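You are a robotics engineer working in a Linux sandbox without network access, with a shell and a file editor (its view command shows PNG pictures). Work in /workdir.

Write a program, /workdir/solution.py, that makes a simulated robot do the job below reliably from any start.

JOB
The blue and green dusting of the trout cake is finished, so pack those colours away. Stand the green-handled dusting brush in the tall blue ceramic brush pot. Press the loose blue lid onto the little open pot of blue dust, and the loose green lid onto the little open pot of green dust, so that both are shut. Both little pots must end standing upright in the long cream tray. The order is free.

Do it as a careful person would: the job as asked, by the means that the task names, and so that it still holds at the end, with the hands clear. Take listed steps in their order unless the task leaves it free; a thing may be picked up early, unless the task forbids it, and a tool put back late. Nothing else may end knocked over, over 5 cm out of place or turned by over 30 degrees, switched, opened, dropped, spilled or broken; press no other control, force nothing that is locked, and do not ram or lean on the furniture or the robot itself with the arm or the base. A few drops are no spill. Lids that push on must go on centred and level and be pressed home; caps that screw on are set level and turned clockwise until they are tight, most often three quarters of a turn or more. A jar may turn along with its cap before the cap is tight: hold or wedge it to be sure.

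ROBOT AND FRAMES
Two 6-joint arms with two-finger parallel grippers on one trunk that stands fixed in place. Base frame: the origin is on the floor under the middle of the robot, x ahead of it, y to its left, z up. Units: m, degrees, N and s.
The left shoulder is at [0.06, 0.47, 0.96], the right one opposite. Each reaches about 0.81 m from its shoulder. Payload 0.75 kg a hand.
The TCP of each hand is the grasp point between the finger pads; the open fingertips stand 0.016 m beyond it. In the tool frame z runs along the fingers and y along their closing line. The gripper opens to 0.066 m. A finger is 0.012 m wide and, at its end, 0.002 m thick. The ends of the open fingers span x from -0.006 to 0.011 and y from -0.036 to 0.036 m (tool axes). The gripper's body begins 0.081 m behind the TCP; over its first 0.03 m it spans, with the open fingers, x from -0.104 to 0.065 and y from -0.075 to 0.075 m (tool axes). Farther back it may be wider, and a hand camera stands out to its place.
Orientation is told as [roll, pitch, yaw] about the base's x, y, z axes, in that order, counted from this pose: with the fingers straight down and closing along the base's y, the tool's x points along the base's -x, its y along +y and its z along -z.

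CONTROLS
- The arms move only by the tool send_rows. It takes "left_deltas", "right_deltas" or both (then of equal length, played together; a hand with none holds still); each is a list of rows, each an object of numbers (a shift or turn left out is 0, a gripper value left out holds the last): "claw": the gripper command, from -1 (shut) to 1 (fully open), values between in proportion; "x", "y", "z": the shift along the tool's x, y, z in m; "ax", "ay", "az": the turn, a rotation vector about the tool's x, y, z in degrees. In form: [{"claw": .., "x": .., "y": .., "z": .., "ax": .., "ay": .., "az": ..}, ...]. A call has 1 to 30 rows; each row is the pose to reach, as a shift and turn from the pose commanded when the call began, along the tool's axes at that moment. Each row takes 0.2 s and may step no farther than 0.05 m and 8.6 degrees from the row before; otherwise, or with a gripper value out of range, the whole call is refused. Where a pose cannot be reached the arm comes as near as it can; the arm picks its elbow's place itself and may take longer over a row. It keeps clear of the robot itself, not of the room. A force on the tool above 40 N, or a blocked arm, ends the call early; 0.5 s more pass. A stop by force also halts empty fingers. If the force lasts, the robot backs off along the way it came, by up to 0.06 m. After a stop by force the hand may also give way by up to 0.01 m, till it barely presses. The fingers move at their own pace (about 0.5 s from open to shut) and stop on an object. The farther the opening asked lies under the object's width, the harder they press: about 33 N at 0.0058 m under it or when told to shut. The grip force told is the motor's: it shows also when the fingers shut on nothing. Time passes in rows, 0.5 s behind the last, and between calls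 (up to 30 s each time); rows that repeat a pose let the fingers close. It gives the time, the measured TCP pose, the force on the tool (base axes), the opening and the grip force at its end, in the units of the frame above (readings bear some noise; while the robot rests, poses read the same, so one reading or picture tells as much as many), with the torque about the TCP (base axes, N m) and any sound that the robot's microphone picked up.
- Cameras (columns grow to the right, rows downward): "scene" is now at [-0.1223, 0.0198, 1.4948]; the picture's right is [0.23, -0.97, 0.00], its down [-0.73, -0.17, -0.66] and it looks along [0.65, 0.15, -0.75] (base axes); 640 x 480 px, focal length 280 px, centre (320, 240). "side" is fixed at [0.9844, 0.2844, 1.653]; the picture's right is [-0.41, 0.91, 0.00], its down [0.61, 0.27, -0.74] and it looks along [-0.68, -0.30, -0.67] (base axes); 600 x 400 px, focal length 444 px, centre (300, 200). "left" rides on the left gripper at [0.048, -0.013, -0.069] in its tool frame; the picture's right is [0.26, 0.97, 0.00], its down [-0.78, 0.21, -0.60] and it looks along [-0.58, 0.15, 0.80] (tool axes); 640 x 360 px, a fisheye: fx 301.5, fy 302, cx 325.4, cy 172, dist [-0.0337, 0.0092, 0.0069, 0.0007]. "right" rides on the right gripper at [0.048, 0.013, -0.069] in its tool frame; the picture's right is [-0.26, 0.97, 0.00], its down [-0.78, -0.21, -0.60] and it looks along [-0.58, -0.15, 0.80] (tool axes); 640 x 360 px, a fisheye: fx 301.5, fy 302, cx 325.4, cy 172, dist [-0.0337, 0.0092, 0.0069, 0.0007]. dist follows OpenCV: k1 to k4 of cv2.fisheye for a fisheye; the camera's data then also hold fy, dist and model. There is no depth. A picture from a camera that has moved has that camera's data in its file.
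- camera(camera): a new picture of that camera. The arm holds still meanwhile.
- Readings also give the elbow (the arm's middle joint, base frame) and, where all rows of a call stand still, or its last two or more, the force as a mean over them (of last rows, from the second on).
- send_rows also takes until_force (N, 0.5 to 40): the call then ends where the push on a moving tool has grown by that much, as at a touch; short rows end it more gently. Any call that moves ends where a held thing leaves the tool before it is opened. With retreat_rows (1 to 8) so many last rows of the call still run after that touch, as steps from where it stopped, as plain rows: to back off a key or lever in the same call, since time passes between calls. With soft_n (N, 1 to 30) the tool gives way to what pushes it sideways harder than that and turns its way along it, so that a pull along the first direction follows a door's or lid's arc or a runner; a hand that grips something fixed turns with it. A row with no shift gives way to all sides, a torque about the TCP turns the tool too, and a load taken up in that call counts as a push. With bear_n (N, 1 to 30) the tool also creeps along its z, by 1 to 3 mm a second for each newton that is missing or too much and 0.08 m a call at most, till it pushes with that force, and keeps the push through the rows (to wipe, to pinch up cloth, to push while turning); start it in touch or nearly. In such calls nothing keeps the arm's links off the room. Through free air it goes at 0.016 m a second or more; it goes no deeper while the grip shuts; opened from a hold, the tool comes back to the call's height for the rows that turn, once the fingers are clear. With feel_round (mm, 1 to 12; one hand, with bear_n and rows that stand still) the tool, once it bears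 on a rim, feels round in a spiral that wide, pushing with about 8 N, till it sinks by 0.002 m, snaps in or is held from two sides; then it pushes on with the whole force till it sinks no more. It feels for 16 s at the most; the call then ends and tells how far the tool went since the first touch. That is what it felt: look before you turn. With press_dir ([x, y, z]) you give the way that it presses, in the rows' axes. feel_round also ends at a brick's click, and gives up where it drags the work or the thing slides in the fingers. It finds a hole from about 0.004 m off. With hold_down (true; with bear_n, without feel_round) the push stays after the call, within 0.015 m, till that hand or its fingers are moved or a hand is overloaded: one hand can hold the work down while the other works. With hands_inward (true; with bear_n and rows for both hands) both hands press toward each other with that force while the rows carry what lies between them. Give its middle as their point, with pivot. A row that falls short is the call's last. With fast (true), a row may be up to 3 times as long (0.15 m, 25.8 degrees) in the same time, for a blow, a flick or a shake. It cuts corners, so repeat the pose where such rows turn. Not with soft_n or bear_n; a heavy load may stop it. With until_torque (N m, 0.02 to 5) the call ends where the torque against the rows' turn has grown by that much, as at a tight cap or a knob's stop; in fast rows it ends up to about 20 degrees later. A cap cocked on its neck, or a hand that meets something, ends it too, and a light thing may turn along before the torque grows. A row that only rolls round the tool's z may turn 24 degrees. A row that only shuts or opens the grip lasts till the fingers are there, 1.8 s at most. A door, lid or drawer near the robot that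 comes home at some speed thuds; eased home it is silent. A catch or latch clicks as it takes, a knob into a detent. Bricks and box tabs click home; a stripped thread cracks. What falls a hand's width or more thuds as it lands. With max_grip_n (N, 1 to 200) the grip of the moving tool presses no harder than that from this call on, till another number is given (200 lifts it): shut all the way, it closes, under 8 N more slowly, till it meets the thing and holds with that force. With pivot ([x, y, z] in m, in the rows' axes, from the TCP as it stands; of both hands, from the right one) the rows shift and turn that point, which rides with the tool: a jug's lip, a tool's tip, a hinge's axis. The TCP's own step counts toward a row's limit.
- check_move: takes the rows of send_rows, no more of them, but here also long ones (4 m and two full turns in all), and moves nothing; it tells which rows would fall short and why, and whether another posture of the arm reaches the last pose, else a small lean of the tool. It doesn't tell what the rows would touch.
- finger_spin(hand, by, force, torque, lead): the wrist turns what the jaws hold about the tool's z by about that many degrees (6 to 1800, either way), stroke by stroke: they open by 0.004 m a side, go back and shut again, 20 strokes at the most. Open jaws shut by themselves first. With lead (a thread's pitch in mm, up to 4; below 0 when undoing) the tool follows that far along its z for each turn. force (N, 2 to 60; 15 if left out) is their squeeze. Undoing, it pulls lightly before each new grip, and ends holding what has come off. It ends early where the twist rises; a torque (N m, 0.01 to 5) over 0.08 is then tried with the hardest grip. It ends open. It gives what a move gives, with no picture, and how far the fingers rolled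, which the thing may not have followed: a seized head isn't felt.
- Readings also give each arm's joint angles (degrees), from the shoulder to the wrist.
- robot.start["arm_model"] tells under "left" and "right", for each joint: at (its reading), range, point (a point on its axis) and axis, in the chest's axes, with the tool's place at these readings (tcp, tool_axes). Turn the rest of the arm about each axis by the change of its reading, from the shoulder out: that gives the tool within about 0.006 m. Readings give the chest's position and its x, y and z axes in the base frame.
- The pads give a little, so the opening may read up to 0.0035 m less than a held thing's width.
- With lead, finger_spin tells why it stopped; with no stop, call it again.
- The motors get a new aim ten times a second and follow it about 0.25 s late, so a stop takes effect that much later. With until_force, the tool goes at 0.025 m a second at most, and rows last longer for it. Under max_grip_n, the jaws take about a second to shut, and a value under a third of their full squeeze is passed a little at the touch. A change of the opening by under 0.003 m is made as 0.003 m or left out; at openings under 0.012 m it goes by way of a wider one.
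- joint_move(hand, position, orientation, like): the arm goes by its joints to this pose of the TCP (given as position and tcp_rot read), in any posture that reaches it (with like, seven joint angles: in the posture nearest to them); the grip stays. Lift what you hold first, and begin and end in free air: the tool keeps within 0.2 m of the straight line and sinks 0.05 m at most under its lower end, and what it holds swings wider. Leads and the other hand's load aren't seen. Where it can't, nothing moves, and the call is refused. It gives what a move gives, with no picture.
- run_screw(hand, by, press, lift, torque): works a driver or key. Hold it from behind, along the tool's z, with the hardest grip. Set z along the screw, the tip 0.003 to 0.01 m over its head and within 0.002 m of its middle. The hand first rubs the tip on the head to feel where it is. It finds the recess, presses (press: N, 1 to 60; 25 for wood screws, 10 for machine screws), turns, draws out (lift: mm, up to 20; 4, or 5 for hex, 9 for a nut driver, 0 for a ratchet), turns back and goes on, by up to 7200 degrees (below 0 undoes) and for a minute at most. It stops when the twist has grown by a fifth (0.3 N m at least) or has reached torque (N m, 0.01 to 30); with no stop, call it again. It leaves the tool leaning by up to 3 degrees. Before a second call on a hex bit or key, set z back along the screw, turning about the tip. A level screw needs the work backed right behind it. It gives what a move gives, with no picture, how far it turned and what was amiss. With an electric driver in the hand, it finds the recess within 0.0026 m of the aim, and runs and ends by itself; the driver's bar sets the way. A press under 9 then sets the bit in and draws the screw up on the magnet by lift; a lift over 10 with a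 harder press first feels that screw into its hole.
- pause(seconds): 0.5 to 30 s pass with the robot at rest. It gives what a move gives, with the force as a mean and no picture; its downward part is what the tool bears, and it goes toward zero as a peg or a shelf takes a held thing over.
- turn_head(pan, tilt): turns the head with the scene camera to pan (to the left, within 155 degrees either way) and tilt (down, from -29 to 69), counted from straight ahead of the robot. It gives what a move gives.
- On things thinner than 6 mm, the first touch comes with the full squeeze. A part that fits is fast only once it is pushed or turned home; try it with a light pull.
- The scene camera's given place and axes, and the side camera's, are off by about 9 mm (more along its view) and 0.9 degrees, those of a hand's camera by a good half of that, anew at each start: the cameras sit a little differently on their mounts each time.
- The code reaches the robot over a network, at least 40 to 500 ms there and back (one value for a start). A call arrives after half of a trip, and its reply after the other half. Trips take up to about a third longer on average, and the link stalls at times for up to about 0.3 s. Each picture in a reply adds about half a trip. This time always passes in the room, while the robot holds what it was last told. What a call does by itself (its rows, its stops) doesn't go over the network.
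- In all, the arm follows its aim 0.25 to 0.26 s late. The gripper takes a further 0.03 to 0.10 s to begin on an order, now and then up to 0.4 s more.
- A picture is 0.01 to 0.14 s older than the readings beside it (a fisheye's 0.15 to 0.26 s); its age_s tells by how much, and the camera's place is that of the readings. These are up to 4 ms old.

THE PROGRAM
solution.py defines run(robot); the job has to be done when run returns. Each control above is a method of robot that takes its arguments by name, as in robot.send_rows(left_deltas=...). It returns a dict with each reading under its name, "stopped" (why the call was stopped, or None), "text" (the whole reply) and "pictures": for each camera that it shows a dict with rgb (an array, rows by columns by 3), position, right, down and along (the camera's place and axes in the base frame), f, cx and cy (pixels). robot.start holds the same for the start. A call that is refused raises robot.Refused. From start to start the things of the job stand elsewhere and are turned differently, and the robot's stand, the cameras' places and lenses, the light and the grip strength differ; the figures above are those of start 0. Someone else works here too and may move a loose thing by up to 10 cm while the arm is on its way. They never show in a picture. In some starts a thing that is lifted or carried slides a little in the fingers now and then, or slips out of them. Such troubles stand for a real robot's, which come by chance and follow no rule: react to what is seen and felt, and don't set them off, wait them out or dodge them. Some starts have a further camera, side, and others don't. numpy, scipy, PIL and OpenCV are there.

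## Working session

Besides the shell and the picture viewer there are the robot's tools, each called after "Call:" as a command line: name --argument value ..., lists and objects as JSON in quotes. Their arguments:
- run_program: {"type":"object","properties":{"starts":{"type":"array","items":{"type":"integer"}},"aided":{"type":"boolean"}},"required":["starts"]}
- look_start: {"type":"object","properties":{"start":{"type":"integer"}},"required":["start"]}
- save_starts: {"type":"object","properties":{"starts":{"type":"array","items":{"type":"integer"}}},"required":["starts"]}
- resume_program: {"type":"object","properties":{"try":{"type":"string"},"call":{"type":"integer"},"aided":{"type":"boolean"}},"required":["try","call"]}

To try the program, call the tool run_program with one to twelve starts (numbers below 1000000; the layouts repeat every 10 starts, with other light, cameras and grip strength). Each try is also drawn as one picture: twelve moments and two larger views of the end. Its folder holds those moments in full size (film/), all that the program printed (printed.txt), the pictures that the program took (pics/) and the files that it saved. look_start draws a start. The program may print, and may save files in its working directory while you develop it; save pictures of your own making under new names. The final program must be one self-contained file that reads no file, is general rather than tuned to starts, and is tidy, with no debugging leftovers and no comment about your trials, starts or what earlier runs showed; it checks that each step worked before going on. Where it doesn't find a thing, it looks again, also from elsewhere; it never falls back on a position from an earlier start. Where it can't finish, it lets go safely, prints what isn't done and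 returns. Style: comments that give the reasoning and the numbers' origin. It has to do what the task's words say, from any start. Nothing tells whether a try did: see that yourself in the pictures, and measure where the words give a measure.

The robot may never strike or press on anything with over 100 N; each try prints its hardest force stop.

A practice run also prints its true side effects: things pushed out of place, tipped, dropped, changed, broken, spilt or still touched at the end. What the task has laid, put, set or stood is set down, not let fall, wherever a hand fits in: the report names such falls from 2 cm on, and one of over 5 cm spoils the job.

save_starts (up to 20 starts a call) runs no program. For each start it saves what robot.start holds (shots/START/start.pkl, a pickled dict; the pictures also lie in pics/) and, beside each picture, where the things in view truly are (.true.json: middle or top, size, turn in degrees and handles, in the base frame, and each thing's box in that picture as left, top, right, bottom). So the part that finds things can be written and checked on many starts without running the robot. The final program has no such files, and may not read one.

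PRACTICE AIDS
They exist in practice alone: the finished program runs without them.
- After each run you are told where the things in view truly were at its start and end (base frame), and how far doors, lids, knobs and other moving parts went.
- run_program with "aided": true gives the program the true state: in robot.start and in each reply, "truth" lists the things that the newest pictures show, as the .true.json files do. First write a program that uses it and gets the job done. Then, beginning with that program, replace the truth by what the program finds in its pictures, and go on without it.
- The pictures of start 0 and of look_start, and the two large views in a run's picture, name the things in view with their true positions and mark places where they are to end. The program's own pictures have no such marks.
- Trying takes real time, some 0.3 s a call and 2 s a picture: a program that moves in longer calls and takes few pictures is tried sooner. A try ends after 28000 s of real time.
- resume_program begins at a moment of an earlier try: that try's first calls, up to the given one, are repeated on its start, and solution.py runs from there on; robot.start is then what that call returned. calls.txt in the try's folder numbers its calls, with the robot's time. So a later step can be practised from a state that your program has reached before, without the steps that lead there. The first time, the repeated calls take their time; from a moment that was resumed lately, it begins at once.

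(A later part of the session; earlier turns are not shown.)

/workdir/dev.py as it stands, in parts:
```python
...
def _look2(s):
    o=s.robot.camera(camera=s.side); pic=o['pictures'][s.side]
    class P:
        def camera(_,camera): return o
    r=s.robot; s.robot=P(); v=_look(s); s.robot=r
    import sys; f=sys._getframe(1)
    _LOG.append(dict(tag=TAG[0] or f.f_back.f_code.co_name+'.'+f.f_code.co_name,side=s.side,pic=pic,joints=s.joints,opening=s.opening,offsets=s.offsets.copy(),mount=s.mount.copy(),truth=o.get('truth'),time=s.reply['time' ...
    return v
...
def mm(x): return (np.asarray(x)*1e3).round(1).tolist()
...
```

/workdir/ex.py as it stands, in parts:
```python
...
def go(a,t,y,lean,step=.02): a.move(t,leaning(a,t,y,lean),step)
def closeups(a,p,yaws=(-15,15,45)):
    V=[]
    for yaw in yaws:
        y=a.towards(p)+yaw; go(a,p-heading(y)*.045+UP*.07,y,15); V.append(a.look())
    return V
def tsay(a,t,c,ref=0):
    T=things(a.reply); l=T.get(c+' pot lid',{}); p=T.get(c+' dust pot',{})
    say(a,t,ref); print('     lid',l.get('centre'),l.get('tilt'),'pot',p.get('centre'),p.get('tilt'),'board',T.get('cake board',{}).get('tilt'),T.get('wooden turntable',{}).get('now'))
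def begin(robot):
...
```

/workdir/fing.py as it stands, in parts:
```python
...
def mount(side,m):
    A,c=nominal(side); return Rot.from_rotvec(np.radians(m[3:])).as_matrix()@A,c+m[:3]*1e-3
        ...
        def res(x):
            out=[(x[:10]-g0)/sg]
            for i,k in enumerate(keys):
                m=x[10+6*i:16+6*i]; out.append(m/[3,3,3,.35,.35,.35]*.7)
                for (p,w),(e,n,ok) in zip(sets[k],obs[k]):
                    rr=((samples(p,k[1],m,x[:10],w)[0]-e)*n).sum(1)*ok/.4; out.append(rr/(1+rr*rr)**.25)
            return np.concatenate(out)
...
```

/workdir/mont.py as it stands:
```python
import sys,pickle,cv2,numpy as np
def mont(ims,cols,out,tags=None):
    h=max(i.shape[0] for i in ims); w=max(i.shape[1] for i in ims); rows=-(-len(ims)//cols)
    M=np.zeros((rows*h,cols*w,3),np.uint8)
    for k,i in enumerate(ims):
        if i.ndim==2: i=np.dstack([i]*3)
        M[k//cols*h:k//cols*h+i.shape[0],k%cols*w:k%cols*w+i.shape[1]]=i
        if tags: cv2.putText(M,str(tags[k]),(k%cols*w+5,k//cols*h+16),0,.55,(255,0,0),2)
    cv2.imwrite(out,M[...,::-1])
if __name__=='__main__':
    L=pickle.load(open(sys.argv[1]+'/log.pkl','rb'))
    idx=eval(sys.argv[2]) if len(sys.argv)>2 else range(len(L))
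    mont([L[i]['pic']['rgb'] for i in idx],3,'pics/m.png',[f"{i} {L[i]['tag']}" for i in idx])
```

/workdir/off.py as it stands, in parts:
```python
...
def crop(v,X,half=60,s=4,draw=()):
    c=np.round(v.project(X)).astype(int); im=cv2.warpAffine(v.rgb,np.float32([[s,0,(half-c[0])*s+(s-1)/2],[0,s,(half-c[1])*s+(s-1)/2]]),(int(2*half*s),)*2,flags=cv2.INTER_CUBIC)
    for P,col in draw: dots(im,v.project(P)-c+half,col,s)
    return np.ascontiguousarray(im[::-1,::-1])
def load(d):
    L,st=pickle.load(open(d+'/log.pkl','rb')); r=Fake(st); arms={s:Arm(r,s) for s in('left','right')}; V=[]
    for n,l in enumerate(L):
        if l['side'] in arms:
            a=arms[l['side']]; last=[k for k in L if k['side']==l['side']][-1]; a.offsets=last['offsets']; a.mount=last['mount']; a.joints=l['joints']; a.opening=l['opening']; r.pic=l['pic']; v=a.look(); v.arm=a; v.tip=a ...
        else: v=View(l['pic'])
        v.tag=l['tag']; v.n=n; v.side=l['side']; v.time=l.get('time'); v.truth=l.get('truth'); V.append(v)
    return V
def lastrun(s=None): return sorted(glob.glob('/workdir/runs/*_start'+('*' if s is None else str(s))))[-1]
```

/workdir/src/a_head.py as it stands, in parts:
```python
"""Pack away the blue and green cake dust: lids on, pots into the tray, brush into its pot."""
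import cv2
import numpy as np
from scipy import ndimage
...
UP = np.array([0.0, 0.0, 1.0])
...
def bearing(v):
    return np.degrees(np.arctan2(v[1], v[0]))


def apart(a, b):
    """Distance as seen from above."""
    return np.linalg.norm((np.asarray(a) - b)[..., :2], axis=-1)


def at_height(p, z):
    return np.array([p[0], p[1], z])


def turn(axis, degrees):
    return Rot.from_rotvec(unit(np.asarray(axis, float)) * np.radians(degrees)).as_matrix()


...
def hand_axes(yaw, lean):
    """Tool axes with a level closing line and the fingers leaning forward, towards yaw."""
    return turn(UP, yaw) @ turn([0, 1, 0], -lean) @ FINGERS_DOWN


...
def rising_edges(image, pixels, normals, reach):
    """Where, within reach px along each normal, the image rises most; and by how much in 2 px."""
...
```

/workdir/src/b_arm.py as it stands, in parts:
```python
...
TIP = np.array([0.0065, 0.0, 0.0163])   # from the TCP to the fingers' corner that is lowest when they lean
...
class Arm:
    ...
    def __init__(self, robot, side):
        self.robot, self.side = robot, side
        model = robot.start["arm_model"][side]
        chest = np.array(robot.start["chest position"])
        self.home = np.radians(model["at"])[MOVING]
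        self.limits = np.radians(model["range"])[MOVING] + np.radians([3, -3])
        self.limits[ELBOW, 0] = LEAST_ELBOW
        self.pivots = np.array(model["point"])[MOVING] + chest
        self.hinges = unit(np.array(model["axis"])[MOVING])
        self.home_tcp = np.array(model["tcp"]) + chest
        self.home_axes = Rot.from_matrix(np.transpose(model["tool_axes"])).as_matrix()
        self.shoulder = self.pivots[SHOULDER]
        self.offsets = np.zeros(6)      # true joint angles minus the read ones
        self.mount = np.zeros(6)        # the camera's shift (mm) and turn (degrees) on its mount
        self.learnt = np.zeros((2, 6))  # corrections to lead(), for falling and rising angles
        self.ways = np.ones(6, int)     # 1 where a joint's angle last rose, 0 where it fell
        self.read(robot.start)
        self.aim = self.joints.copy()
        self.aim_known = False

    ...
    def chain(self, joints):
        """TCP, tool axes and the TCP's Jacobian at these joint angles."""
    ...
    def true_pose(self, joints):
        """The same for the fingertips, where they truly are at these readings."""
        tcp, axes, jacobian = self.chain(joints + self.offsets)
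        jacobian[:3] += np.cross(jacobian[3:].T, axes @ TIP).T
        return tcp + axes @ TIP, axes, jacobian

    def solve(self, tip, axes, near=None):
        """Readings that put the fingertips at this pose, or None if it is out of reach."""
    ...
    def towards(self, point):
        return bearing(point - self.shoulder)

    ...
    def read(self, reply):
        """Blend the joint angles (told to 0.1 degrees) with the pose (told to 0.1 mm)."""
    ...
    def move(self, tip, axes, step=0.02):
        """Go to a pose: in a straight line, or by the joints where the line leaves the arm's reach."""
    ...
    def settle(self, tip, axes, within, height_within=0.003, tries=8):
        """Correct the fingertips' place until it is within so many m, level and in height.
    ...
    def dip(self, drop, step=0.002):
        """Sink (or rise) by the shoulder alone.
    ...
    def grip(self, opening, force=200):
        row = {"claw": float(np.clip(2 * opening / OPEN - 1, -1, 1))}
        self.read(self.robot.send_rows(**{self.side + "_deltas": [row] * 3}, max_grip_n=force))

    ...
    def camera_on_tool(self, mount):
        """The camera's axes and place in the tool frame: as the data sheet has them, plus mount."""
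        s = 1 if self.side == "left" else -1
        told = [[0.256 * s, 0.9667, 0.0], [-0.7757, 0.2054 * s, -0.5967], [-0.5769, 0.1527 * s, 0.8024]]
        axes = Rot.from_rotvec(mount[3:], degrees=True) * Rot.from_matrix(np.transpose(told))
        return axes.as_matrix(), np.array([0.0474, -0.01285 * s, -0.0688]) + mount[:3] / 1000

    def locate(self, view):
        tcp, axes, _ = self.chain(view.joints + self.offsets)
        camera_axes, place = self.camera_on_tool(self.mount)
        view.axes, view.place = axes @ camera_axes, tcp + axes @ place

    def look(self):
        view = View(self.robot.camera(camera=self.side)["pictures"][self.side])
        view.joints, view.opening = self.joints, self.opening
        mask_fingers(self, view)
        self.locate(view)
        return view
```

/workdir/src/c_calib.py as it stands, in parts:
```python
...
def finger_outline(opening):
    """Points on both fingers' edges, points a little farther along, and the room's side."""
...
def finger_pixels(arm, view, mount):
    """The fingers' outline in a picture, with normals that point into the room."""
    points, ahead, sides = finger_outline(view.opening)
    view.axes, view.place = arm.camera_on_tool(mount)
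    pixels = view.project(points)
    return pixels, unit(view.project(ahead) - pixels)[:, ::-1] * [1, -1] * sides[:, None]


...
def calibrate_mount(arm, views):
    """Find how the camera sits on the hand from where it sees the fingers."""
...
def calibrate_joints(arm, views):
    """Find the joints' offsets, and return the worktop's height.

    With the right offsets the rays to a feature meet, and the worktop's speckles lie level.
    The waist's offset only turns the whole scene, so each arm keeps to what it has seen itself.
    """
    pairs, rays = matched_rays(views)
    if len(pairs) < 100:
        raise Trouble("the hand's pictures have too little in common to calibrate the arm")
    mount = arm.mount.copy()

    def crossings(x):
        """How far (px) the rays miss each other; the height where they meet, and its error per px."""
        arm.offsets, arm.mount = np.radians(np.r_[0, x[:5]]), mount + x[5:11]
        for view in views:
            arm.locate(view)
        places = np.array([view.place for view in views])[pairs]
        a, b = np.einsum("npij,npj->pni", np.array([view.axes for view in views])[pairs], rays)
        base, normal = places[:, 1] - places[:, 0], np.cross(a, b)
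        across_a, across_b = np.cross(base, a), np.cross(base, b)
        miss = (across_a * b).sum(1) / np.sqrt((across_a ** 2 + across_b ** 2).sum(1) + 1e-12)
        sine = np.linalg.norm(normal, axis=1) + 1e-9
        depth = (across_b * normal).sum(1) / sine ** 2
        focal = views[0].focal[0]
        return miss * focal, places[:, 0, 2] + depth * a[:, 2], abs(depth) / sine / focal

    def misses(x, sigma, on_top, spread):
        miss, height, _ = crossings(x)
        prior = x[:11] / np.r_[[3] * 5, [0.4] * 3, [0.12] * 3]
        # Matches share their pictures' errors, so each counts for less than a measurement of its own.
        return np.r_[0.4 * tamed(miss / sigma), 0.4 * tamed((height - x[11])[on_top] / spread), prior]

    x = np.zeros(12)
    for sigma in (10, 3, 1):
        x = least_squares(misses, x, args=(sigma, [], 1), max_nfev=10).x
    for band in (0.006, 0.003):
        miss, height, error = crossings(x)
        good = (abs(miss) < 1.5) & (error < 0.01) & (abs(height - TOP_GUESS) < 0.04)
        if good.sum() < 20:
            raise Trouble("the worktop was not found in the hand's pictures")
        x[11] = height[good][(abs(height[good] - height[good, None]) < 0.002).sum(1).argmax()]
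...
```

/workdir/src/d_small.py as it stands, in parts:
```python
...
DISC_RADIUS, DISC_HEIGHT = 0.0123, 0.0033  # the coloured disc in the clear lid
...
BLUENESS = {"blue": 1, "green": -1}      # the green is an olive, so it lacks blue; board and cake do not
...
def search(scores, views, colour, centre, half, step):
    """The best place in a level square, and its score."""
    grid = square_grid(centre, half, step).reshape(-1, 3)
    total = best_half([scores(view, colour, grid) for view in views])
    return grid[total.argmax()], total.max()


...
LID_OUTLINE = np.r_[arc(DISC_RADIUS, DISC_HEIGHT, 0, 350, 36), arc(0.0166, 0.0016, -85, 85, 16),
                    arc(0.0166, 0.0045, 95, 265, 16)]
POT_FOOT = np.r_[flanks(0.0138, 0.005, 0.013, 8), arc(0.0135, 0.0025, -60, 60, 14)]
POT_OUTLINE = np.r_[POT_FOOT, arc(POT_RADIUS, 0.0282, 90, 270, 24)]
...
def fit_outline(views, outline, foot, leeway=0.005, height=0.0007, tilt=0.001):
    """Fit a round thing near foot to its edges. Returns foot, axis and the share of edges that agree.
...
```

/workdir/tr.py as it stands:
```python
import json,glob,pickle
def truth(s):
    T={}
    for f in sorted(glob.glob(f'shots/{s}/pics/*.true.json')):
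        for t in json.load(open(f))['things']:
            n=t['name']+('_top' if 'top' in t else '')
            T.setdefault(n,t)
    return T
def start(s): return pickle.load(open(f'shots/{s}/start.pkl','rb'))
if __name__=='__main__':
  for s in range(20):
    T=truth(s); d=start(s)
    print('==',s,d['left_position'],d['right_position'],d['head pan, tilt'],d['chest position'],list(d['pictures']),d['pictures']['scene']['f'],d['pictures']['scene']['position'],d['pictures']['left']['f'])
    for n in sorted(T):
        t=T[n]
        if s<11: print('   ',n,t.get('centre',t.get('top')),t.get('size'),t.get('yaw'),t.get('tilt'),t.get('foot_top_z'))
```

Call:
run_program --starts '[0]' --aided true

```text
start 0: the program crashed; ended at 124 s after 89 calls; force stops 0; side effects: none; picture: runs/009_start0/film.png
truly, at the start (base frame, m): dusting brush middle [0.377, 0.164, 0.906], turned 2.0 degrees; brush pot middle [0.38, 0.027, 0.952], turned 89.0 degrees; blue dust pot middle [0.619, 0.192, 0.962], turned 56.0 degrees; pot tray top [0.512, 0.162, 0.902], turned -84.0 degrees; green dust pot middle [0.582, 0.278, 0.962], turned 30.0 degrees; pink dust pot middle [0.401, -0.248, 0.914], turned 109.0 degrees; green pot lid middle [0.531, 0.311, 0.95], turned 89.0 degrees; pot tray middle [0.512, 0.162, 0.906], turned -84.0 degrees; work sheet middle [0.481, -0.224, 0.9], its own corners [[0.638, -0.415, 0.9], [0.614, -0.015, 0.9], [0.324, -0.033, 0.899], [0.348, -0.432, 0.9]], 100% lying open; trout cake middle [0.618, 0.427, 0.987], turned 114.0 degrees; wooden turntable middle [0.583, 0.45, 0.926], turned to -0.0 degrees (shut 0.0, open 360.0); mixing dish middle [0.536, -0.209, 0.907], turned 89.0 degrees; blue pot lid middle [0.641, 0.24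, 0.95], turned 89.0 degrees; cake board middle [0.63, 0.429, 0.941], turned 114.0 degrees
truly, at the end (base frame, m): dusting brush middle [0.377, 0.164, 0.906], turned 2.0 degrees; brush pot middle [0.38, 0.027, 0.952], turned 89.0 degrees; blue dust pot middle [0.606, 0.19, 0.962], turned 54.0 degrees; pot tray top [0.512, 0.162, 0.902], turned -84.0 degrees; green dust pot middle [0.573, 0.281, 0.962], turned 27.0 degrees; blue pot lid middle [0.585, 0.252, 0.95], turned 18.0 degrees; green pot lid middle [0.524, 0.283, 0.95], turned -27.0 degrees; pot tray middle [0.512, 0.162, 0.906], turned -84.0 degrees; cake board middle [0.629, 0.427, 0.941], turned 112.0 degrees; wooden turntable middle [0.583, 0.45, 0.926], turned to -2.8 degrees (shut 0.0, open 360.0); trout cake middle [0.617, 0.425, 0.987], turned 112.0 degrees; pink dust pot middle [0.401, -0.248, 0.914], turned 109.0 degrees; flat brush middle [0.463, -0.074, 0.903], turned -85.0 degrees; work sheet middle [0.481, -0.224, 0.9], its own corners [[0.638, -0.415, 0.9], [0.614, -0.015, 0.9], [0.324, -0.033, 0.899], [0.348, -0.432, 0.9]], 100% lying open; pink pot lid middle [0.447, -0.123, 0.902], turned 89.0 degrees; mixing dish middle [0.536, -0.209, 0.907], turned 89.0 degrees
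truly, parts that move: wooden turntable turns from 0 (shut) to 360 (open) degrees: -0 at the start, -2.8 to 0.4 on the way, -2.8 at the end
, 0.991] 19 pot [0.575, 0.28, 0.962] 0 board 0 -2.2
back t 84.4 [-0.2, 0.9, 29.1] D [-0.1, 0.5, -0.6, 0.1, 0.1, -0.2] F [-2.0, 0.0, 9.0] w 0.0319 32.1
     lid [0.585, 0.279, 0.977] 20 pot [0.575, 0.28, 0.961] 1 board 0 -2.3
free t 89.8 [-1.3, 1.4, 54.2] D [-0.1, -2.7, -0.5, 0.0, 0.0, -0.0] F [4.0, -2.0, -5.0] w 0.0459 0.0
     lid [0.621, 0.271, 0.95] 180 pot [0.575, 0.28, 0.962] 0 board 0 -2.4
blue pot [603.2, 171.7, 945.8] 0.3333333333333333
blue lid [629.8, 216.3, 946.0] 0.2867647058823529
lean 30
hover t 107.8 [-0.5, -0.3, 15.7] D [0.1, -2.6, -0.2, -0.3, -0.2, 0.2] F [27.0, -16.0, 4.0] w 0.0439 0.1
     lid [0.632, 0.237, 0.95] 0 pot [0.608, 0.19, 0.962] 0 board 0 -2.4
down t 110.7 [-0.7, -0.1, 0.7] D [-0.0, 0.4, -0.5, 0.2, -0.1, -0.1] F [-14.0, 7.0, 3.0] w 0.0439 0.1
     lid [0.63, 0.237, 0.95] 0 pot [0.606, 0.19, 0.961] 0 board 0 -2.8
down2 t 111.9 [-0.3, -0.3, 0.5] D [-0.0, 0.1, -0.5, 0.2, 0.1, -0.0] F [4.0, -2.0, 6.0] w 0.0439 0.1
     lid [0.63, 0.237, 0.95] 0 pot [0.606, 0.19, 0.962] 0 board 0 -2.8
grip t 118.0 [0.8, 1.9, 0.7] D [0.2, 0.1, -0.5, 0.3, 0.1, -0.0] F [-17.0, 11.0, 0.0] w 0.0326 33.0
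     lid [0.63, 0.239, 0.95] 0 pot [0.606, 0.19, 0.961] 0 board 0 -2.7
held [1.3, 0.0, 0.0]
lift t 121.2 [-1.4, -0.4, 18.0] D [-0.0, -3.2, -0.1, -0.1, -0.5, -0.1] F [4.0, -2.0, -6.0] w 0.032 33.4
     lid [0.627, 0.237, 0.967] 3 pot [0.606, 0.19, 0.962] 0 board 0 -2.8
Traceback (most recent call last):
  File "solution.py", line 723, in run
    try: _run(robot)
         ~~~~^^^^^^^
  File "solution.py", line 688, in run
    a.dip(-.02); tsay(a,'lift',c,lid); go(a,lid+UP*.06,y,lean)
                                       ~~^^^^^^^^^^^^^^^^^^^^^
  File "solution.py", line 653, in go
    def go(a,t,y,lean,step=.02): a.move(t,leaning(a,t,y,lean),step)
                                 ~~~~~~^^^^^^^^^^^^^^^^^^^^^^^^^^^^
  File "solution.py", line 319, in move
    self.follow(path)
    ~~~~~~~~~~~^^^^^^
  File "solution.py", line 289, in follow
    self.send(aims)
    ~~~~~~~~~^^^^^^
  File "solution.py", line 262, in send
    raise Trouble(f"the {self.side} arm was stopped: {self.reply['stopped']}")
<run_path>.Trouble: the left arm was stopped: stopped in row 5 (left hand): the held thing left the tool; the commanded pose is now the measured one
```

```bash
cd /workdir && head -40 $(ls -d runs/* | tail -1)/printed.txt
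```

```text
top 0.8980463912114486 off [ 0.    0.16  0.1   5.69 -0.73  2.2 ] mount [-1.14  0.13 -9.72 -0.07 -0.16 -0.59]
green pot [577.8, 255.6, 946.2] 0.8518518518518519
green lid [527.5, 289.9, 945.8] 0.9338235294117647
lean 12
hover t 45.4 [0.2, 0.2, 13.8] D [0.2, -0.4, 0.3, -0.1, -0.6, 0.2] F [4.0, -1.0, 6.0] w 0.0439 0.1
     lid [0.531, 0.311, 0.95] 0 pot [0.582, 0.278, 0.962] 0 board 0 -0.0
down t 48.1 [-0.3, -0.1, -0.8] D [0.1, 0.5, -0.3, -0.1, 0.0, -0.1] F [-8.0, 3.0, 7.0] w 0.0437 0.1
     lid [0.531, 0.311, 0.95] 0 pot [0.582, 0.278, 0.961] 0 board 0 -0.0
down2 t 49.3 [-0.3, -0.2, -0.7] D [0.0, 0.1, -0.3, 0.1, 0.0, -0.2] F [-3.0, 2.0, 6.0] w 0.0439 0.2
     lid [0.531, 0.311, 0.95] 0 pot [0.582, 0.278, 0.962] 0 board 0 0.0
grip t 50.8 [-0.4, -1.2, -0.8] D [-0.1, 0.0, -0.2, 0.0, -0.0, -0.2] F [-11.0, 5.0, 2.0] w 0.0322 33.3
     lid [0.532, 0.309, 0.95] 0 pot [0.581, 0.278, 0.962] 0 board 0 -0.4
held [-1.1, 0.0, -0.6]
lift t 53.9 [-1.1, -0.6, 18.6] D [-0.1, -2.5, -0.2, 0.1, -0.3, -0.2] F [12.0, -5.0, -1.0] w 0.0322 32.8
     lid [0.531, 0.31, 0.969] 2 pot [0.58, 0.278, 0.962] 0 board 0 -0.6
near t 58.1 [-20.3, 4.2, 60.7] D [-0.1, -0.3, -0.8, 0.1, 0.0, -0.2] F [-22.0, 10.0, -9.0] w 0.0319 31.4
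     lid [0.564, 0.28, 1.009] 1 pot [0.58, 0.278, 0.962] 0 board 0 -0.6
held seen [1.1, -1.9, -0.8] [-0.02359231  0.10492437  0.99420032] 0.7833333333333333
over t 61.6 [0.5, -0.1, 40.8] D [-0.2, -2.7, 0.3, 0.1, -0.3, -0.4] F [14.0, -6.0, 0.0] w 0.0319 31.9
     lid [0.586, 0.278, 0.988] 2 pot [0.58, 0.278, 0.962] 0 board 0 -0.6
on t 63.9 [0.3, 0.3, 30.3] D [-0.1, 0.5, -0.4, 0.0, 0.2, 0.0] F [-10.0, 4.0, 4.0] w 0.0319 31.7
     lid [0.586, 0.279, 0.978] 1 pot [0.581, 0.278, 0.961] 0 board 0 -0.3
press 0.004 t 65.4 [0.4, 0.4, 30.4] D [-0.1, 0.1, -0.3, 0.1, 0.1, 0.0] F [-22.0, 9.0, -3.0] w 0.0319 31.4
     lid [0.586, 0.279, 0.978] 1 pot [0.581, 0.278, 0.961] 0 board 0 -0.3
press 0.008 t 67.2 [1.5, 0.5, 30.3] D [-0.0, 0.5, -0.3, 0.0, 0.3, -0.0] F [-16.0, 6.0, 1.0] w 0.0319 31.8
     lid [0.587, 0.279, 0.978] 3 pot [0.583, 0.278, 0.961] 0 board 0 0.1
press 0.015 t 69.6 [1.7, 0.5, 30.2] D [0.0, 1.2, -0.1, -0.0, 0.2, -0.0] F [-6.0, 3.0, 11.0] w 0.0319 31.6
     lid [0.587, 0.279, 0.978] 3 pot [0.583, 0.278, 0.961] 0 board 0 0.1
press 0.025 t 73.0 [3.2, 0.1, 29.6] D [0.0, 1.9, 0.3, -0.0, 0.2, -0.1] F [-12.0, 5.0, 14.0] w 0.0319 31.7
     lid [0.589, 0.278, 0.978] 6 pot [0.583, 0.278, 0.961] 1 board 0 0.4
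press 0.04 t 78.0 [4.7, -1.5, 28.2] D [-0.1, 3.6, 0.4, 0.0, 0.6, -0.2] F [4.0, -4.0, 29.0] w 0.0319 32.0
     lid [0.59, 0.277, 0.976] 18 pot [0.581, 0.278, 0.961] 0 board 0 -0.3
pull t 81.3 [-1.5, 0.6, 44.0] D [-0.1, -2.6, -0.4, 0.0, -0.2, -0.2] F [23.0, -10.0, 6.0] w 0.0319 31.9
     lid [0.584, 0.279, 0.991] 19 pot [0.575, 0.28, 0.962] 0 board 0 -2.2
back t 84.4 [-0.2, 0.9, 29.1] D [-0.1, 0.5, -0.6, 0.1, 0.1, -0.2] F [-2.0, 0.0, 9.0] w 0.0319 32.1
     lid [0.585, 0.279, 0.977] 20 pot [0.575, 0.28, 0.961] 1 board 0 -2.3
free t 89.8 [-1.3, 1.4, 54.2] D [-0.1, -2.7, -0.5, 0.0, 0.0, -0.0] F [4.0, -2.0, -5.0] w 0.0459 0.0
     lid [0.621, 0.271, 0.95] 180 pot [0.575, 0.28, 0.962] 0 board 0 -2.4
blue pot [603.2, 171.7, 945.8] 0.3333333333333333
blue lid [629.8, 216.3, 946.0] 0.2867647058823529
```

```bash
cd /workdir && cat > t1.py <<'E'
from off import *
V=load(lastrun())
W=[v for v in V if v.tag in sys.argv[1].split(',')]
ims=[]
for v in W:
    tcp=v.tip-v.tool@TIP; P=finger_outline(v.opening)[0]@v.tool.T+tcp
    ims.append(crop(v,v.tip-UP*.008,110,2.15,[(P,(255,0,0)),(v.tip,(255,255,0))]))
mont(ims,4,'pics/m.png',[f'{v.n} {v.tag}' for v in W])
E
python3 t1.py hover,down,grip,held,over,on,pressed,pulled,after
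```

```text
(no output)
```

View /workdir/pics/m.png

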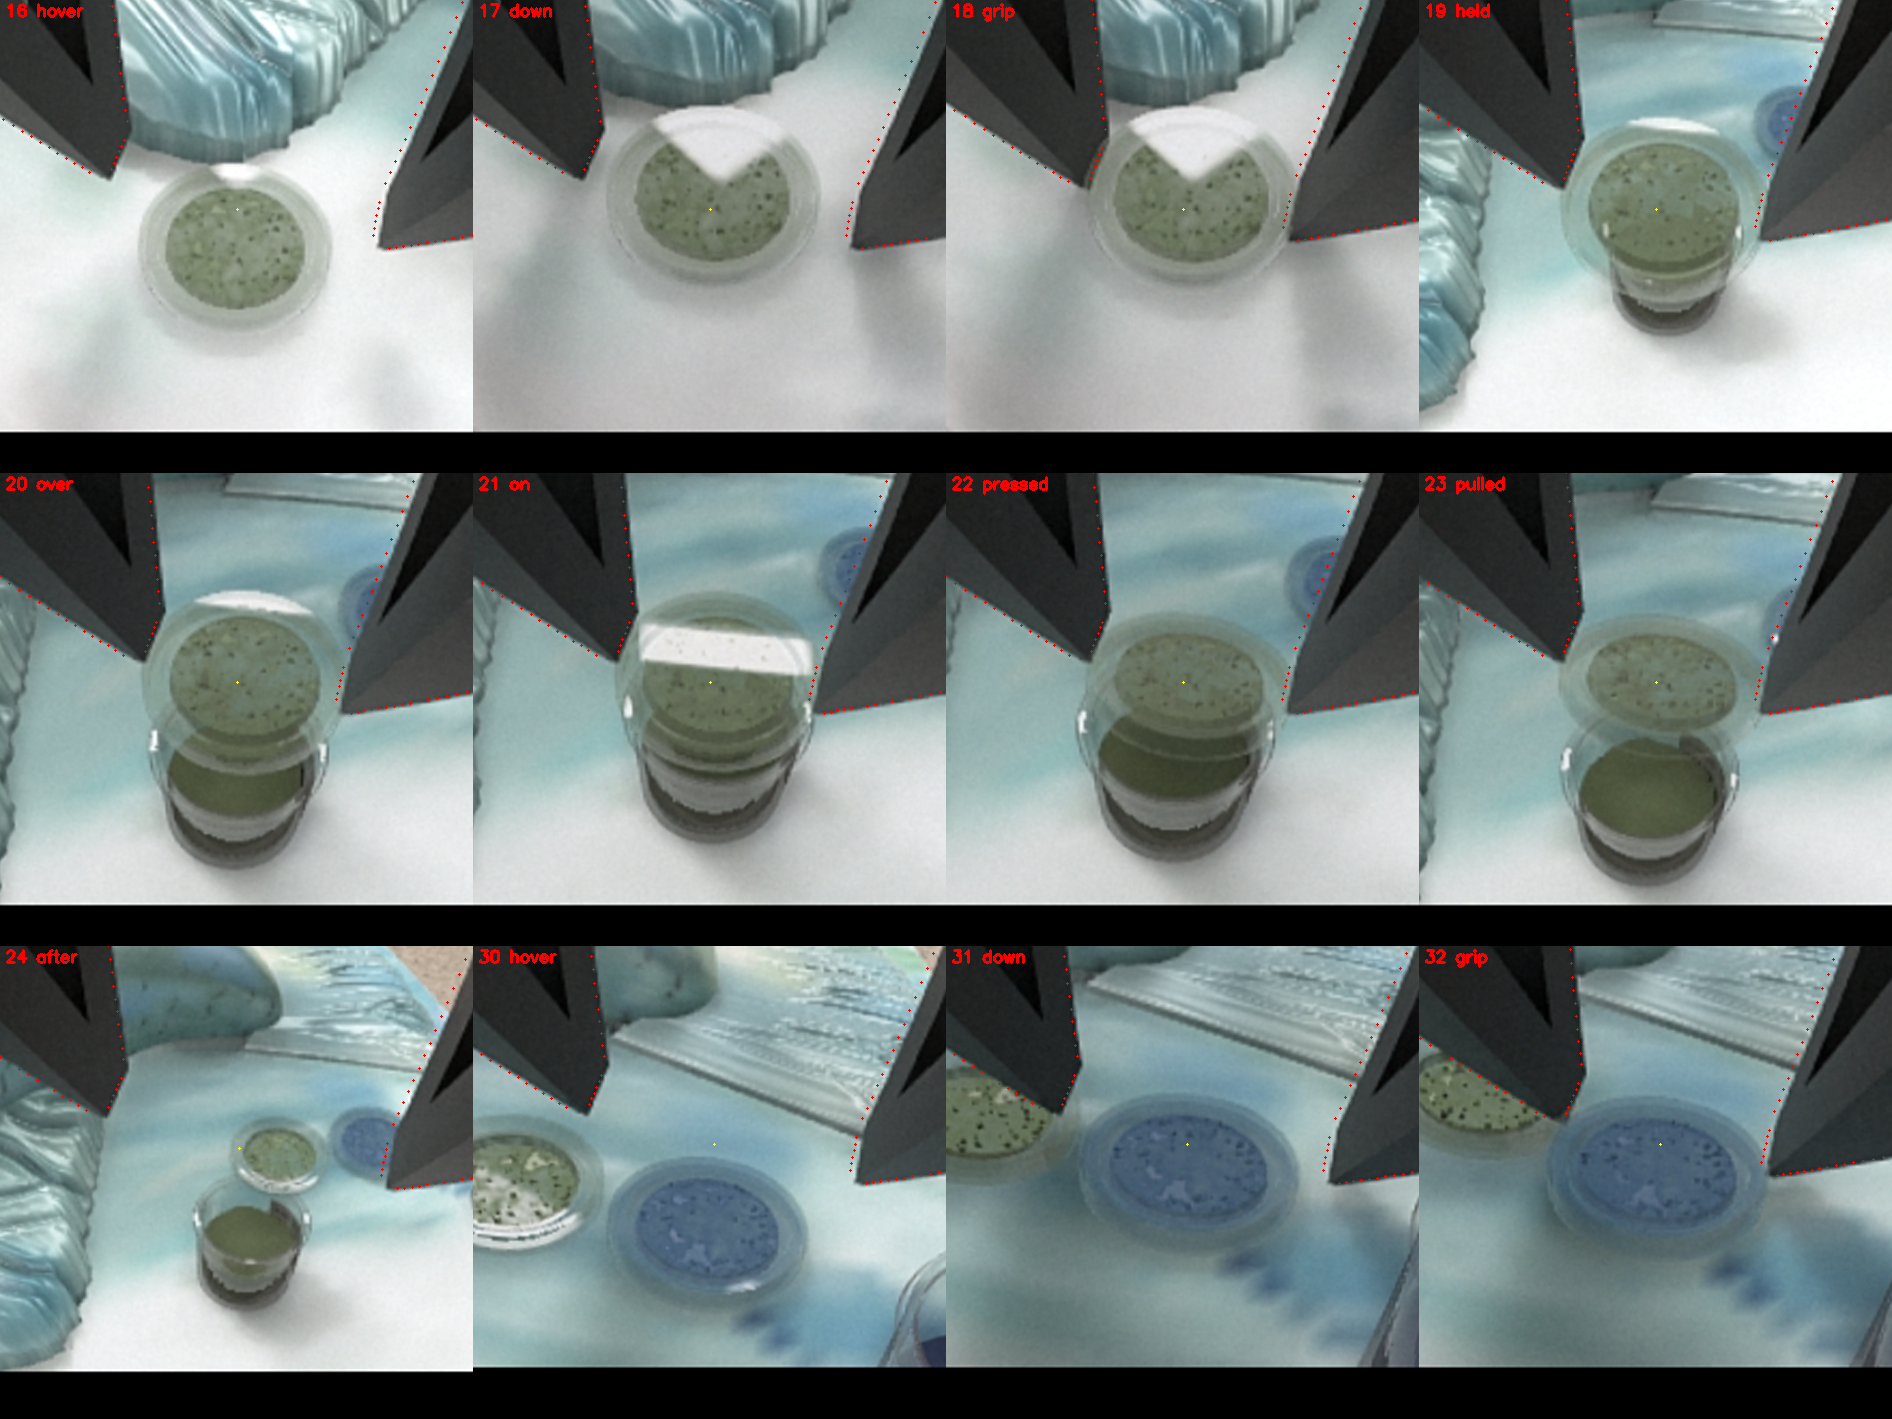

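```bash
cd /workdir && cat > t3.py <<'E'
from off import *
ims=[]
for d in ('runs/009_start0','runs/008_start2','runs/008_start13','runs/007_start7'):
    V=load(d); a=V[0].arm; print(d,a.mount,V[0].focal,V[0].middle,V[0].dist)
    calibrate_mount(a,V[:3]+V[4:11:2]); print('   finger only',a.mount)
    for v in V[:3]:
        u,n=finger_pixels(a,v,a.mount); e,r=rising_edges(np.exp(v.log).mean(2),u,n,4); res=((e-u)*n).sum(1); res[r<25]=np.nan
        print('  ',v.opening,[np.nanmedian(x).round(1).item() if np.isfinite(x).any() else None for x in np.split(res,np.cumsum([12,12,6,8,8]*2)[:-1])])
E
python3 t3.py; cat fing.py | head -70
```

```text
runs/009_start0 [-1.135   0.1262 -9.7184 -0.0706 -0.1623 -0.5901] [301.5 302. ] [325.4 172. ] [ 0.0007  0.0069  0.0092 -0.0337  1.    ]
   finger only [-1.8168  0.7627 -8.9074 -0.212   0.0708 -0.6187]
   0.02 [0.1, 0.1, 0.2, -0.1, -0.1, 0.2, 0.3, 0.4, -0.3, -0.2]
   0.0448 [-0.1, -0.3, -0.1, 0.1, 0.0, 0.0, -0.1, -0.1, -0.1, 0.1]
   0.0659 [-0.0, 0.1, -0.0, 0.0, -0.0, 0.0, -0.0, 0.0, 0.0, 0.0]
runs/008_start2 [  1.4896  -0.7647 -12.6691   0.8001   0.2491  -0.1267] [301.5 302. ] [325.4 172. ] [ 0.0007  0.0069  0.0092 -0.0337  1.    ]
   finger only [  0.7258  -0.6126 -12.0813   0.7676   0.1791  -0.1474]
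   0.0201 [0.2, 0.2, 0.4, -0.2, -0.1, 0.3, 0.2, 0.1, -0.2, -0.2]
   0.0449 [-0.2, -0.1, -0.0, -0.1, -0.0, -0.1, -0.2, -0.2, 0.0, -0.0]
   0.066 [-0.1, 0.0, 0.0, -0.0, 0.0, 0.0, 0.0, -0.1, -0.0, -0.0]
runs/008_start13 [-2.636   2.3287  5.0688  0.7222  0.3395  0.1441] [301.5 302. ] [325.4 172. ] [ 0.0007  0.0069  0.0092 -0.0337  1.    ]
   finger only [-3.7935  1.9843  4.746   0.5941  0.1741  0.188 ]
   0.0202 [0.2, 0.1, 0.0, -0.4, -0.1, 0.4, 0.3, 0.3, -0.4, -0.2]
   0.045 [-0.1, -0.1, -0.0, 0.1, 0.1, -0.0, -0.0, 0.1, 0.0, 0.0]
   0.0659 [0.0, 0.0, -0.0, 0.2, -0.0, -0.1, -0.0, 0.1, -0.0, -0.0]
runs/007_start7 [0. 0. 0. 0. 0. 0.] [301.5 302. ] [325.4 172. ] [ 0.0007  0.0069  0.0092 -0.0337  1.    ]
   finger only [ 1.8931  0.2723 -8.2645 -0.4174  0.2974  0.3785]
   0.0204 [-0.3, -0.3, -0.4, 0.1, 0.1, 0.0, -0.1, -0.1, -0.3, -0.1]
   0.0456 [0.2, 0.1, None, -0.1, -0.0, 0.2, 0.2, 0.3, -0.2, -0.1]
   0.066 [0.0, 0.1, 0.1, 0.0, 0.1, -0.1, -0.1, -0.1, -0.0, 0.1]
import pickle,numpy as np,cv2
from scipy.optimize import least_squares
from scipy.ndimage import map_coordinates
from cam import *; from mont import mont; from tr import *
np.set_printoptions(precision=3,suppress=True,linewidth=200)
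def nominal(side):
    s=1 if side=='left' else -1
    A=np.array([[.256*s,.9667,0],[-.7757,.2054*s,-.5967],[-.5769,.1527*s,.8024]]).T
    return Rot.from_matrix(A).as_matrix(),np.array([.0474,-.01285*s,-.0688])
def mount(side,m):
    A,c=nominal(side); return Rot.from_rotvec(np.radians(m[3:])).as_matrix()@A,c+m[:3]*1e-3
def segs(g,w):
    x1,x2,z1,z2,x0,y0,y1,xo,yo,t=np.asarray(g)*1e-3
    out=[]
    for s in(-1,1):
        f=lambda x,y,z:np.array([x,s*(y+w/2),z])
        out+=[(f(x1,y1,z1),f(x0,y0,-.04),np.linspace(.04,1,24)),(f(x1,y1,z1),f(x2,y1,z2),np.linspace(.2,.8,7)),(f(x2,y1+t,z2),f(xo,yo,-.015),np.linspace(.08,1,16))]
    return out
def samples(p,side,m,g,w):
    A,c=mount(side,m); X=np.concatenate([a+(b-a)*t[:,None] for a,b,t in segs(g,w)]); X2=np.concatenate([a+(b-a)*(t[:,None]+.01) for a,b,t in segs(g,w)])
    uv=proj(p,X,A,c); d=proj(p,X2,A,c)-uv; n=np.c_[d[:,1],-d[:,0]]; n/=np.linalg.norm(n,axis=1,keepdims=True)
    sg=np.r_[[1]*24,[-1]*23,[-1]*24,[1]*23]
    return uv,n*sg[:,None]
def edges(I,uv,n,r):
    t=np.arange(-r-1,r+1.01,.25); P=uv[:,None]+n[:,None]*t[None,:,None]
    v=map_coordinates(I,[P[...,1],P[...,0]],order=1,mode='nearest'); d=v[:,8:]-v[:,:-8]; k=d.argmax(1); tt=t[4:-4]
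    wgt=np.clip(d-.5*d.max(1,keepdims=True),0,None)*(abs(tt-tt[k][:,None])<2)
    o=(wgt*tt).sum(1)/(wgt.sum(1)+1e-9)
    return uv+n*o[:,None],d.max(1)
if __name__=='__main__':
    sets={}
    for s in range(20):
        d=start(s)
        for side in('left','right'):
            if abs(d[side+'_position'][1])<.45: sets[s,side]=[(d['pictures'][side],d[side+'_gripper_width'])]
    for s,side in((0,'left'),(2,'right'),(4,'left')):
        L=pickle.load(open(f'runs/004_start{s}/log.pkl','rb')); sets[s,side]+=[(l['pic'],l['w']) for l in L[:8]]
    g=np.array([-6,4.5,16,16,-6,0,0,17,14,2.]); keys=list(sets); M={}
    # start from hand-picked points
    p=sets[0,'left'][0][0]; pts=[(0,(230.7,103.3)),(0,(136.7,313)),(1,(230.7,103.3)),(1,(231.3,80)),(2,(226,79)),(2,(86.7,101.3)),(3,(407.3,148)),(3,(432.7,346.7)),(4,(407.3,148)),(4,(418,126)),(5,(423,128)),(5,(536.7,206.7))]
    def r0(x):
        gg=g.copy(); gg[[1,4,7,8]]=x[3:]; A,c=mount('left',np.r_[x[:3],0,0,0]); S=segs(gg,.0661); r=[]
        for k,uv in pts:
            n=np.cross(S[k][0]-c,S[k][1]-c); r.append(300*(A@rayc(p,uv))@n/np.linalg.norm(n))
        return r
    x=least_squares(r0,np.r_[0,0,0,g[[1,4,7,8]]]); g=np.array([-2,8,16,16,-22.2,5.6,0,14.4,14.7,1.6])
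    gray=lambda p,s:cv2.GaussianBlur(p['rgb'].astype(np.float32).mean(2),(0,0),s)
    for k in keys:
        p,w=sets[k][0]; I=np.minimum(gray(p,1.5),100); best=(-1e9,)
        A,c=nominal(k[1]); X=np.concatenate([a+(b-a)*t[:,None] for a,b,t in segs(g,w)]); _,n=samples(p,k[1],np.zeros(6),g,w)
        D=np.stack(np.meshgrid(*[np.arange(-12,12.1,1)]*3),-1).reshape(-1,3); uv=proj(p,X[None]-D[:,None]*1e-3,A,c)
        f=lambda P:map_coordinates(I,[P[...,1],P[...,0]],order=1,mode='nearest')
        M[k]=np.r_[D[(f(uv+2*n)-f(uv-2*n)).sum(1).argmax()],0,0,0]
    for r in(5,3,2,2):
        obs={k:[] for k in keys}
        for k in keys:
            for p,w in sets[k]:
                uv,n=samples(p,k[1],M[k],g,w); e,st=edges(gray(p,.6),uv,n,r); obs[k].append((e,n,(st>25)*1.))
        def res(x):
            out=[(x[:10]-g0)/sg]
            for i,k in enumerate(keys):
                m=x[10+6*i:16+6*i]; out.append(m/[3,3,3,.35,.35,.35]*.7)
                for (p,w),(e,n,ok) in zip(sets[k],obs[k]):
                    rr=((samples(p,k[1],m,x[:10],w)[0]-e)*n).sum(1)*ok/.4; out.append(rr/(1+rr*rr)**.25)
            return np.concatenate(out)
        g0=np.array([-6,4.5,16,16,-6,0,0,17,14,2.]); sg=np.array([3,3,1,1,5,1,1,10,10,.5])
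        s=least_squares(res,np.concatenate([g]+[M[k] for k in keys]),max_nfev=8); g=s.x[:10]
        for i,k in enumerate(keys): M[k]=s.x[10+6*i:16+6*i]
        print(g,np.sqrt(np.mean(s.fun**2))*.4)
    for k in keys: print(k,M[k])
```

```bash
cd /workdir && cp src/c_calib.py /tmp/c_old.py && python3 - <<'E'
s=open('src/c_calib.py').read()
s=s.replace("    mount = arm.mount.copy()\n\n    def crossings","\n    def crossings")
s=s.replace("arm.offsets, arm.mount = np.radians(np.r_[0, x[:5]]), mount + x[5:11]","arm.offsets = np.radians(np.r_[0, x[:5]])")
s=s.replace("        prior = x[:11] / np.r_[[3] * 5, [0.4] * 3, [0.12] * 3]\n","        prior = x[:5] / [0.5, 0.5, 3, 3, 3]  # degrees: the wrist's joints are the loose ones\n")
s=s.replace("x[11]","x[5]").replace("x = np.zeros(12)","x = np.zeros(6)")
open('src/c_calib.py','w').write(s)
E
cat > t3.py <<'E'
from off import *
new=calibrate_joints; exec(open('/tmp/c_old.py').read()); oldc=calibrate_joints
for d,s in (('runs/009_start0',0),('runs/008_start0',0),('runs/008_start2',2),('runs/008_start13',13),('runs/007_start7',7)):
  T=truth(s)
  for f in (oldc,new):
    V=load(d); a=V[0].arm; calibrate_mount(a,V[:3]+V[4:11:2]); top=f(a,V[2:11]); z=top+.048
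    for v in V: a.locate(v)
    out=[]
    for c in BLUENESS:
      for n,sc,O,dz in((' pot lid',lid_scores,LID_OUTLINE,.003),(' dust pot',pot_scores,POT_OUTLINE,0)):
        if c+n not in T: continue
        t=np.array(T[c+n]['centre']); p=search(sc,V[2:11],c,at_height(t,z+dz),.04,.002)[0]-UP*dz
        p,_,q=fit_outline(V[2:] if '008' in d else V[2:11],O,p,.007,.01); w=a.pivots[0]
        out.append(f'({(apart(p,w)-apart(t,w))*1e3:.1f} {bearing(p-w)-bearing(t-w):.2f} {(p[2]-z)*1e3:.1f} {q:.2f})')
    print(s,f'{(z-T["green dust pot"]["foot_top_z"][0])*1e3:.1f}',np.degrees(a.offsets[1:]).round(2),*out)
E
python3 t3.py
```

```text
0 -1.0 [ 0.17  0.09  5.69 -0.73  2.2 ] (4.2 -2.26 -1.6 0.70) (5.4 -2.23 -0.2 0.85) (4.6 -2.43 -1.1 0.76) (4.3 -2.30 0.4 0.87)
0 -1.3 [-0.49  0.64  5.56 -1.04  2.08] (3.7 -2.09 0.4 0.69) (4.7 -2.07 1.3 0.86) (4.0 -2.21 0.5 0.71) (3.5 -2.11 2.3 0.86)
0 -0.1 [-0.31  0.25  5.65 -0.69  2.06] (3.1 -2.26 0.3 0.75) (3.6 -2.25 1.2 0.73) (3.4 -2.36 0.1 0.72) (2.9 -2.28 2.3 0.77)
0 0.2 [-0.67  0.51  5.55 -0.85  1.95] (3.3 -2.11 1.8 0.72) (3.5 -2.10 2.4 0.77) (3.2 -2.18 1.4 0.71) (3.0 -2.11 3.6 0.74)
2 -1.4 [-0.09  0.32  0.64 -0.18 -3.18] (-0.3 0.14 0.7 0.77) (-1.2 0.21 -0.3 0.64) (-0.8 0.16 1.6 0.75)
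2 -0.7 [-0.2   0.39  0.69 -0.25 -3.12] (0.2 0.25 0.7 0.75) (-0.5 0.28 0.1 0.62) (-0.2 0.24 1.9 0.74)
13 -1.2 [ 0.17 -0.08 -2.56 -0.81 -0.02] (2.3 1.09 -1.6 0.71) (1.8 1.07 -1.1 0.73) (1.6 1.13 -1.5 0.63) (2.2 1.10 0.4 0.71)
13 3.0 [ 0.1  -0.31 -2.61 -0.6  -0.01] (2.8 1.12 -2.0 0.71) (1.6 1.15 -0.6 0.70) (2.4 1.16 -1.7 0.61) (2.6 1.13 0.1 0.73)
7 -1.1 [ 0.29 -0.14 -2.59 -1.68 -0.82] (6.9 1.09 0.1 0.76) (7.4 1.04 -1.7 0.57) (7.0 1.02 0.1 0.86)
7 1.6 [-0.32  0.17 -2.82 -1.8  -1.1 ] (6.1 1.38 2.0 0.76) (7.6 1.39 -0.3 0.54) (6.6 1.32 2.1 0.83)
```

```bash
cd /workdir && cp /tmp/c_old.py src/c_calib.py && python3 - <<'E'
s=open('src/c_calib.py').read()
s=s.replace("    mount = arm.mount.copy()\n\n    def crossings","\n    def crossings")
s=s.replace("arm.offsets, arm.mount = np.radians(np.r_[0, x[:5]]), mount + x[5:11]","arm.offsets, arm.flange = np.radians(np.r_[0, x[:5]]), x[5:11].copy()")
s=s.replace("np.r_[[3] * 5, [0.4] * 3, [0.12] * 3]","np.r_[0.7, 0.7, [3] * 3, [0.6] * 3, [0.2] * 3]  # the wrist's joints are the loose ones")
open('src/c_calib.py','w').write(s)
s=open('src/b_arm.py').read()
s=s.replace("        self.learnt = np.zeros((2, 6))","        self.flange = np.zeros(6)       # the same for the whole hand on the wrist\n        self.learnt = np.zeros((2, 6))")
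s=s.replace("""        return tcp + axes @ TIP, axes, jacobian
""","""        askew = Rot.from_rotvec(self.flange[3:], degrees=True).as_matrix()
        return tcp + axes @ (TIP + self.flange[:3] / 1000), axes @ askew, jacobian
""")
s=s.replace("""        tcp, axes, _ = self.chain(view.joints + self.offsets)
        camera_axes, place = self.camera_on_tool(self.mount)
        view.axes, view.place = axes @ camera_axes, tcp + axes @ place
""","""        \"\"\"Give a picture the camera's pose at the joint readings that go with it.\"\"\"
        tip, axes, _ = self.true_pose(view.joints)
        camera_axes, place = self.camera_on_tool(self.mount)
        view.axes, view.place = axes @ camera_axes, tip + axes @ (place - TIP)
        return view

    def carried(self, view):
        \"\"\"An earlier picture as if it were taken now, which is true of what the hand holds.\"\"\"
        view = copy.copy(view)
        view.joints = self.joints
        return self.locate(view)
""")
s=s.replace("""        self.locate(view)
        return view


""","""        return self.locate(view)


""")
open('src/b_arm.py','w').write(s)
s=open('src/a_head.py').read()
s=s.replace("import cv2\n","import copy\n\nimport cv2\n",1)
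open('src/a_head.py','w').write(s)
s=open('dev.py').read()
s=s.replace("mount=s.mount.copy(),","mount=s.mount.copy(),flange=s.flange.copy(),")
open('dev.py','w').write(s)
s=open('off.py').read()
s=s.replace("a.mount=last['mount'];","a.mount=last['mount']; a.flange=last.get('flange',np.zeros(6));")
open('off.py','w').write(s)
E
tail -12 src/b_arm.py
cat >> ex.py <<'E'
def refind(V,c,kind,p,half=.03):
    sc,O,dz=(lid_scores,LID_OUTLINE,DISC_HEIGHT) if kind=='lid' else (pot_scores,POT_OUTLINE,0)
    p=search(sc,V,c,p+UP*dz,half,.002)[0]-UP*dz
    p,_,q=fit_outline(V,O,p,.006); print(c,kind,mm(p),round(q,2)); return p
def pick(a,c,P):
    TAG[0]=c+' lid'; lid=refind(closeups(a,P[c,'lid'],(45,25)),c,'lid',P[c,'lid']); pot=P[c,'pot']
    y=30 if c=='green' else 10; yp=a.towards(pot)+10
    lean=10
    while any(a.solve(t,hand_axes(yy,lean)) is None for t,yy in((lid+UP*.03,y),(pot+UP*.05,yp))): lean+=2
    lean+=2; R=hand_axes(y,lean); print('lean',lean)
    a.grip(.044)
    a.move(lid+UP*.03,R); a.settle(lid+UP*.014,R,.0008); TAG[0]='hover'; v=a.look(); print('hover fit',mm(fit_outline([v],LID_OUTLINE,lid)[0]-lid))
    a.dip(a.tip[2]-lid[2]+.003); tsay(a,'down',c,lid)
    a.grip(0); tsay(a,'grip',c,lid); TAG[0]='grip'; v=a.look(); f,_,q=fit_outline([v],LID_OUTLINE,lid,height=.0002)
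    h=(f-a.tip)@a.axes; print('held',mm(h),q)
    a.dip(-.02); tsay(a,'lift',c,lid); TAG[0]='held'; v=a.look()
    f,n,q=fit_outline([v],LID_OUTLINE,a.tip+a.axes@h,.004,.0002,.1); h=(f-a.tip)@a.axes; print('held seen',mm(h),n.round(3),q)
    go(a,lid+UP*.06,y,lean)
    return h,yp,lean
def seepot(a,c,pot,yp):
    V=[]; TAG[0]='pair'
    for s in (1,-1):
        go(a,pot+turn(UP,yp)@[-.035,.05*s,.085],yp,10); V.append(a.look())
    for v in V: print('   single',mm(fit_outline([v],POT_OUTLINE,pot,.008,.0002)[0]))
    return refind(V,c,'pot',pot)
E
cat > e6.py <<'E'
def run(robot):
    a,V,top,P=begin(robot); c='green'
    h,yp,lean=pick(a,c,P); R=hand_axes(yp,lean); B=turn(UP,yp)
    pot=seepot(a,c,P[c,'pot'],yp)
    for off in ([3,0],[-3,0],[0,2],[2,0],[-2,0],[1,0],[-1,0],[0,0]):
        d=B@[off[0],off[1],0]/1e3
        for k in range(2):
            t=pot-R@h
            a.settle(t+d+UP*.04,R,.0004)
            if k==0:
                TAG[0]='over'; v=a.look(); p,_,q=fit_outline([v],POT_FOOT,pot,.004,.0002); print('over fit',mm((p-pot)@B),q); pot=at_height(p,pot[2])
        a.dip(a.tip[2]-t[2]-.022); print('== off',off,'got',mm((a.tip-t)@B)); tsay(a,'on',c,t); TAG[0]='on'; a.look()
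        if off!=[0,0]: a.dip(-.012)
    for d in (.01,.02,.03,.045):
        a.dip(d); tsay(a,f'press {d}',c,t)
    TAG[0]='pressed'; a.look()
    a.dip(-.02); tsay(a,'pull',c,t); TAG[0]='pulled'; a.look()
E
./mk "ex.py e6.py"
```

```text
        """An earlier picture as if it were taken now, which is true of what the hand holds."""
        view = copy.copy(view)
        view.joints = self.joints
        return self.locate(view)

    def look(self):
        view = View(self.robot.camera(camera=self.side)["pictures"][self.side])
        view.joints, view.opening = self.joints, self.opening
        mask_fingers(self, view)
        return self.locate(view)


749 solution.py
```

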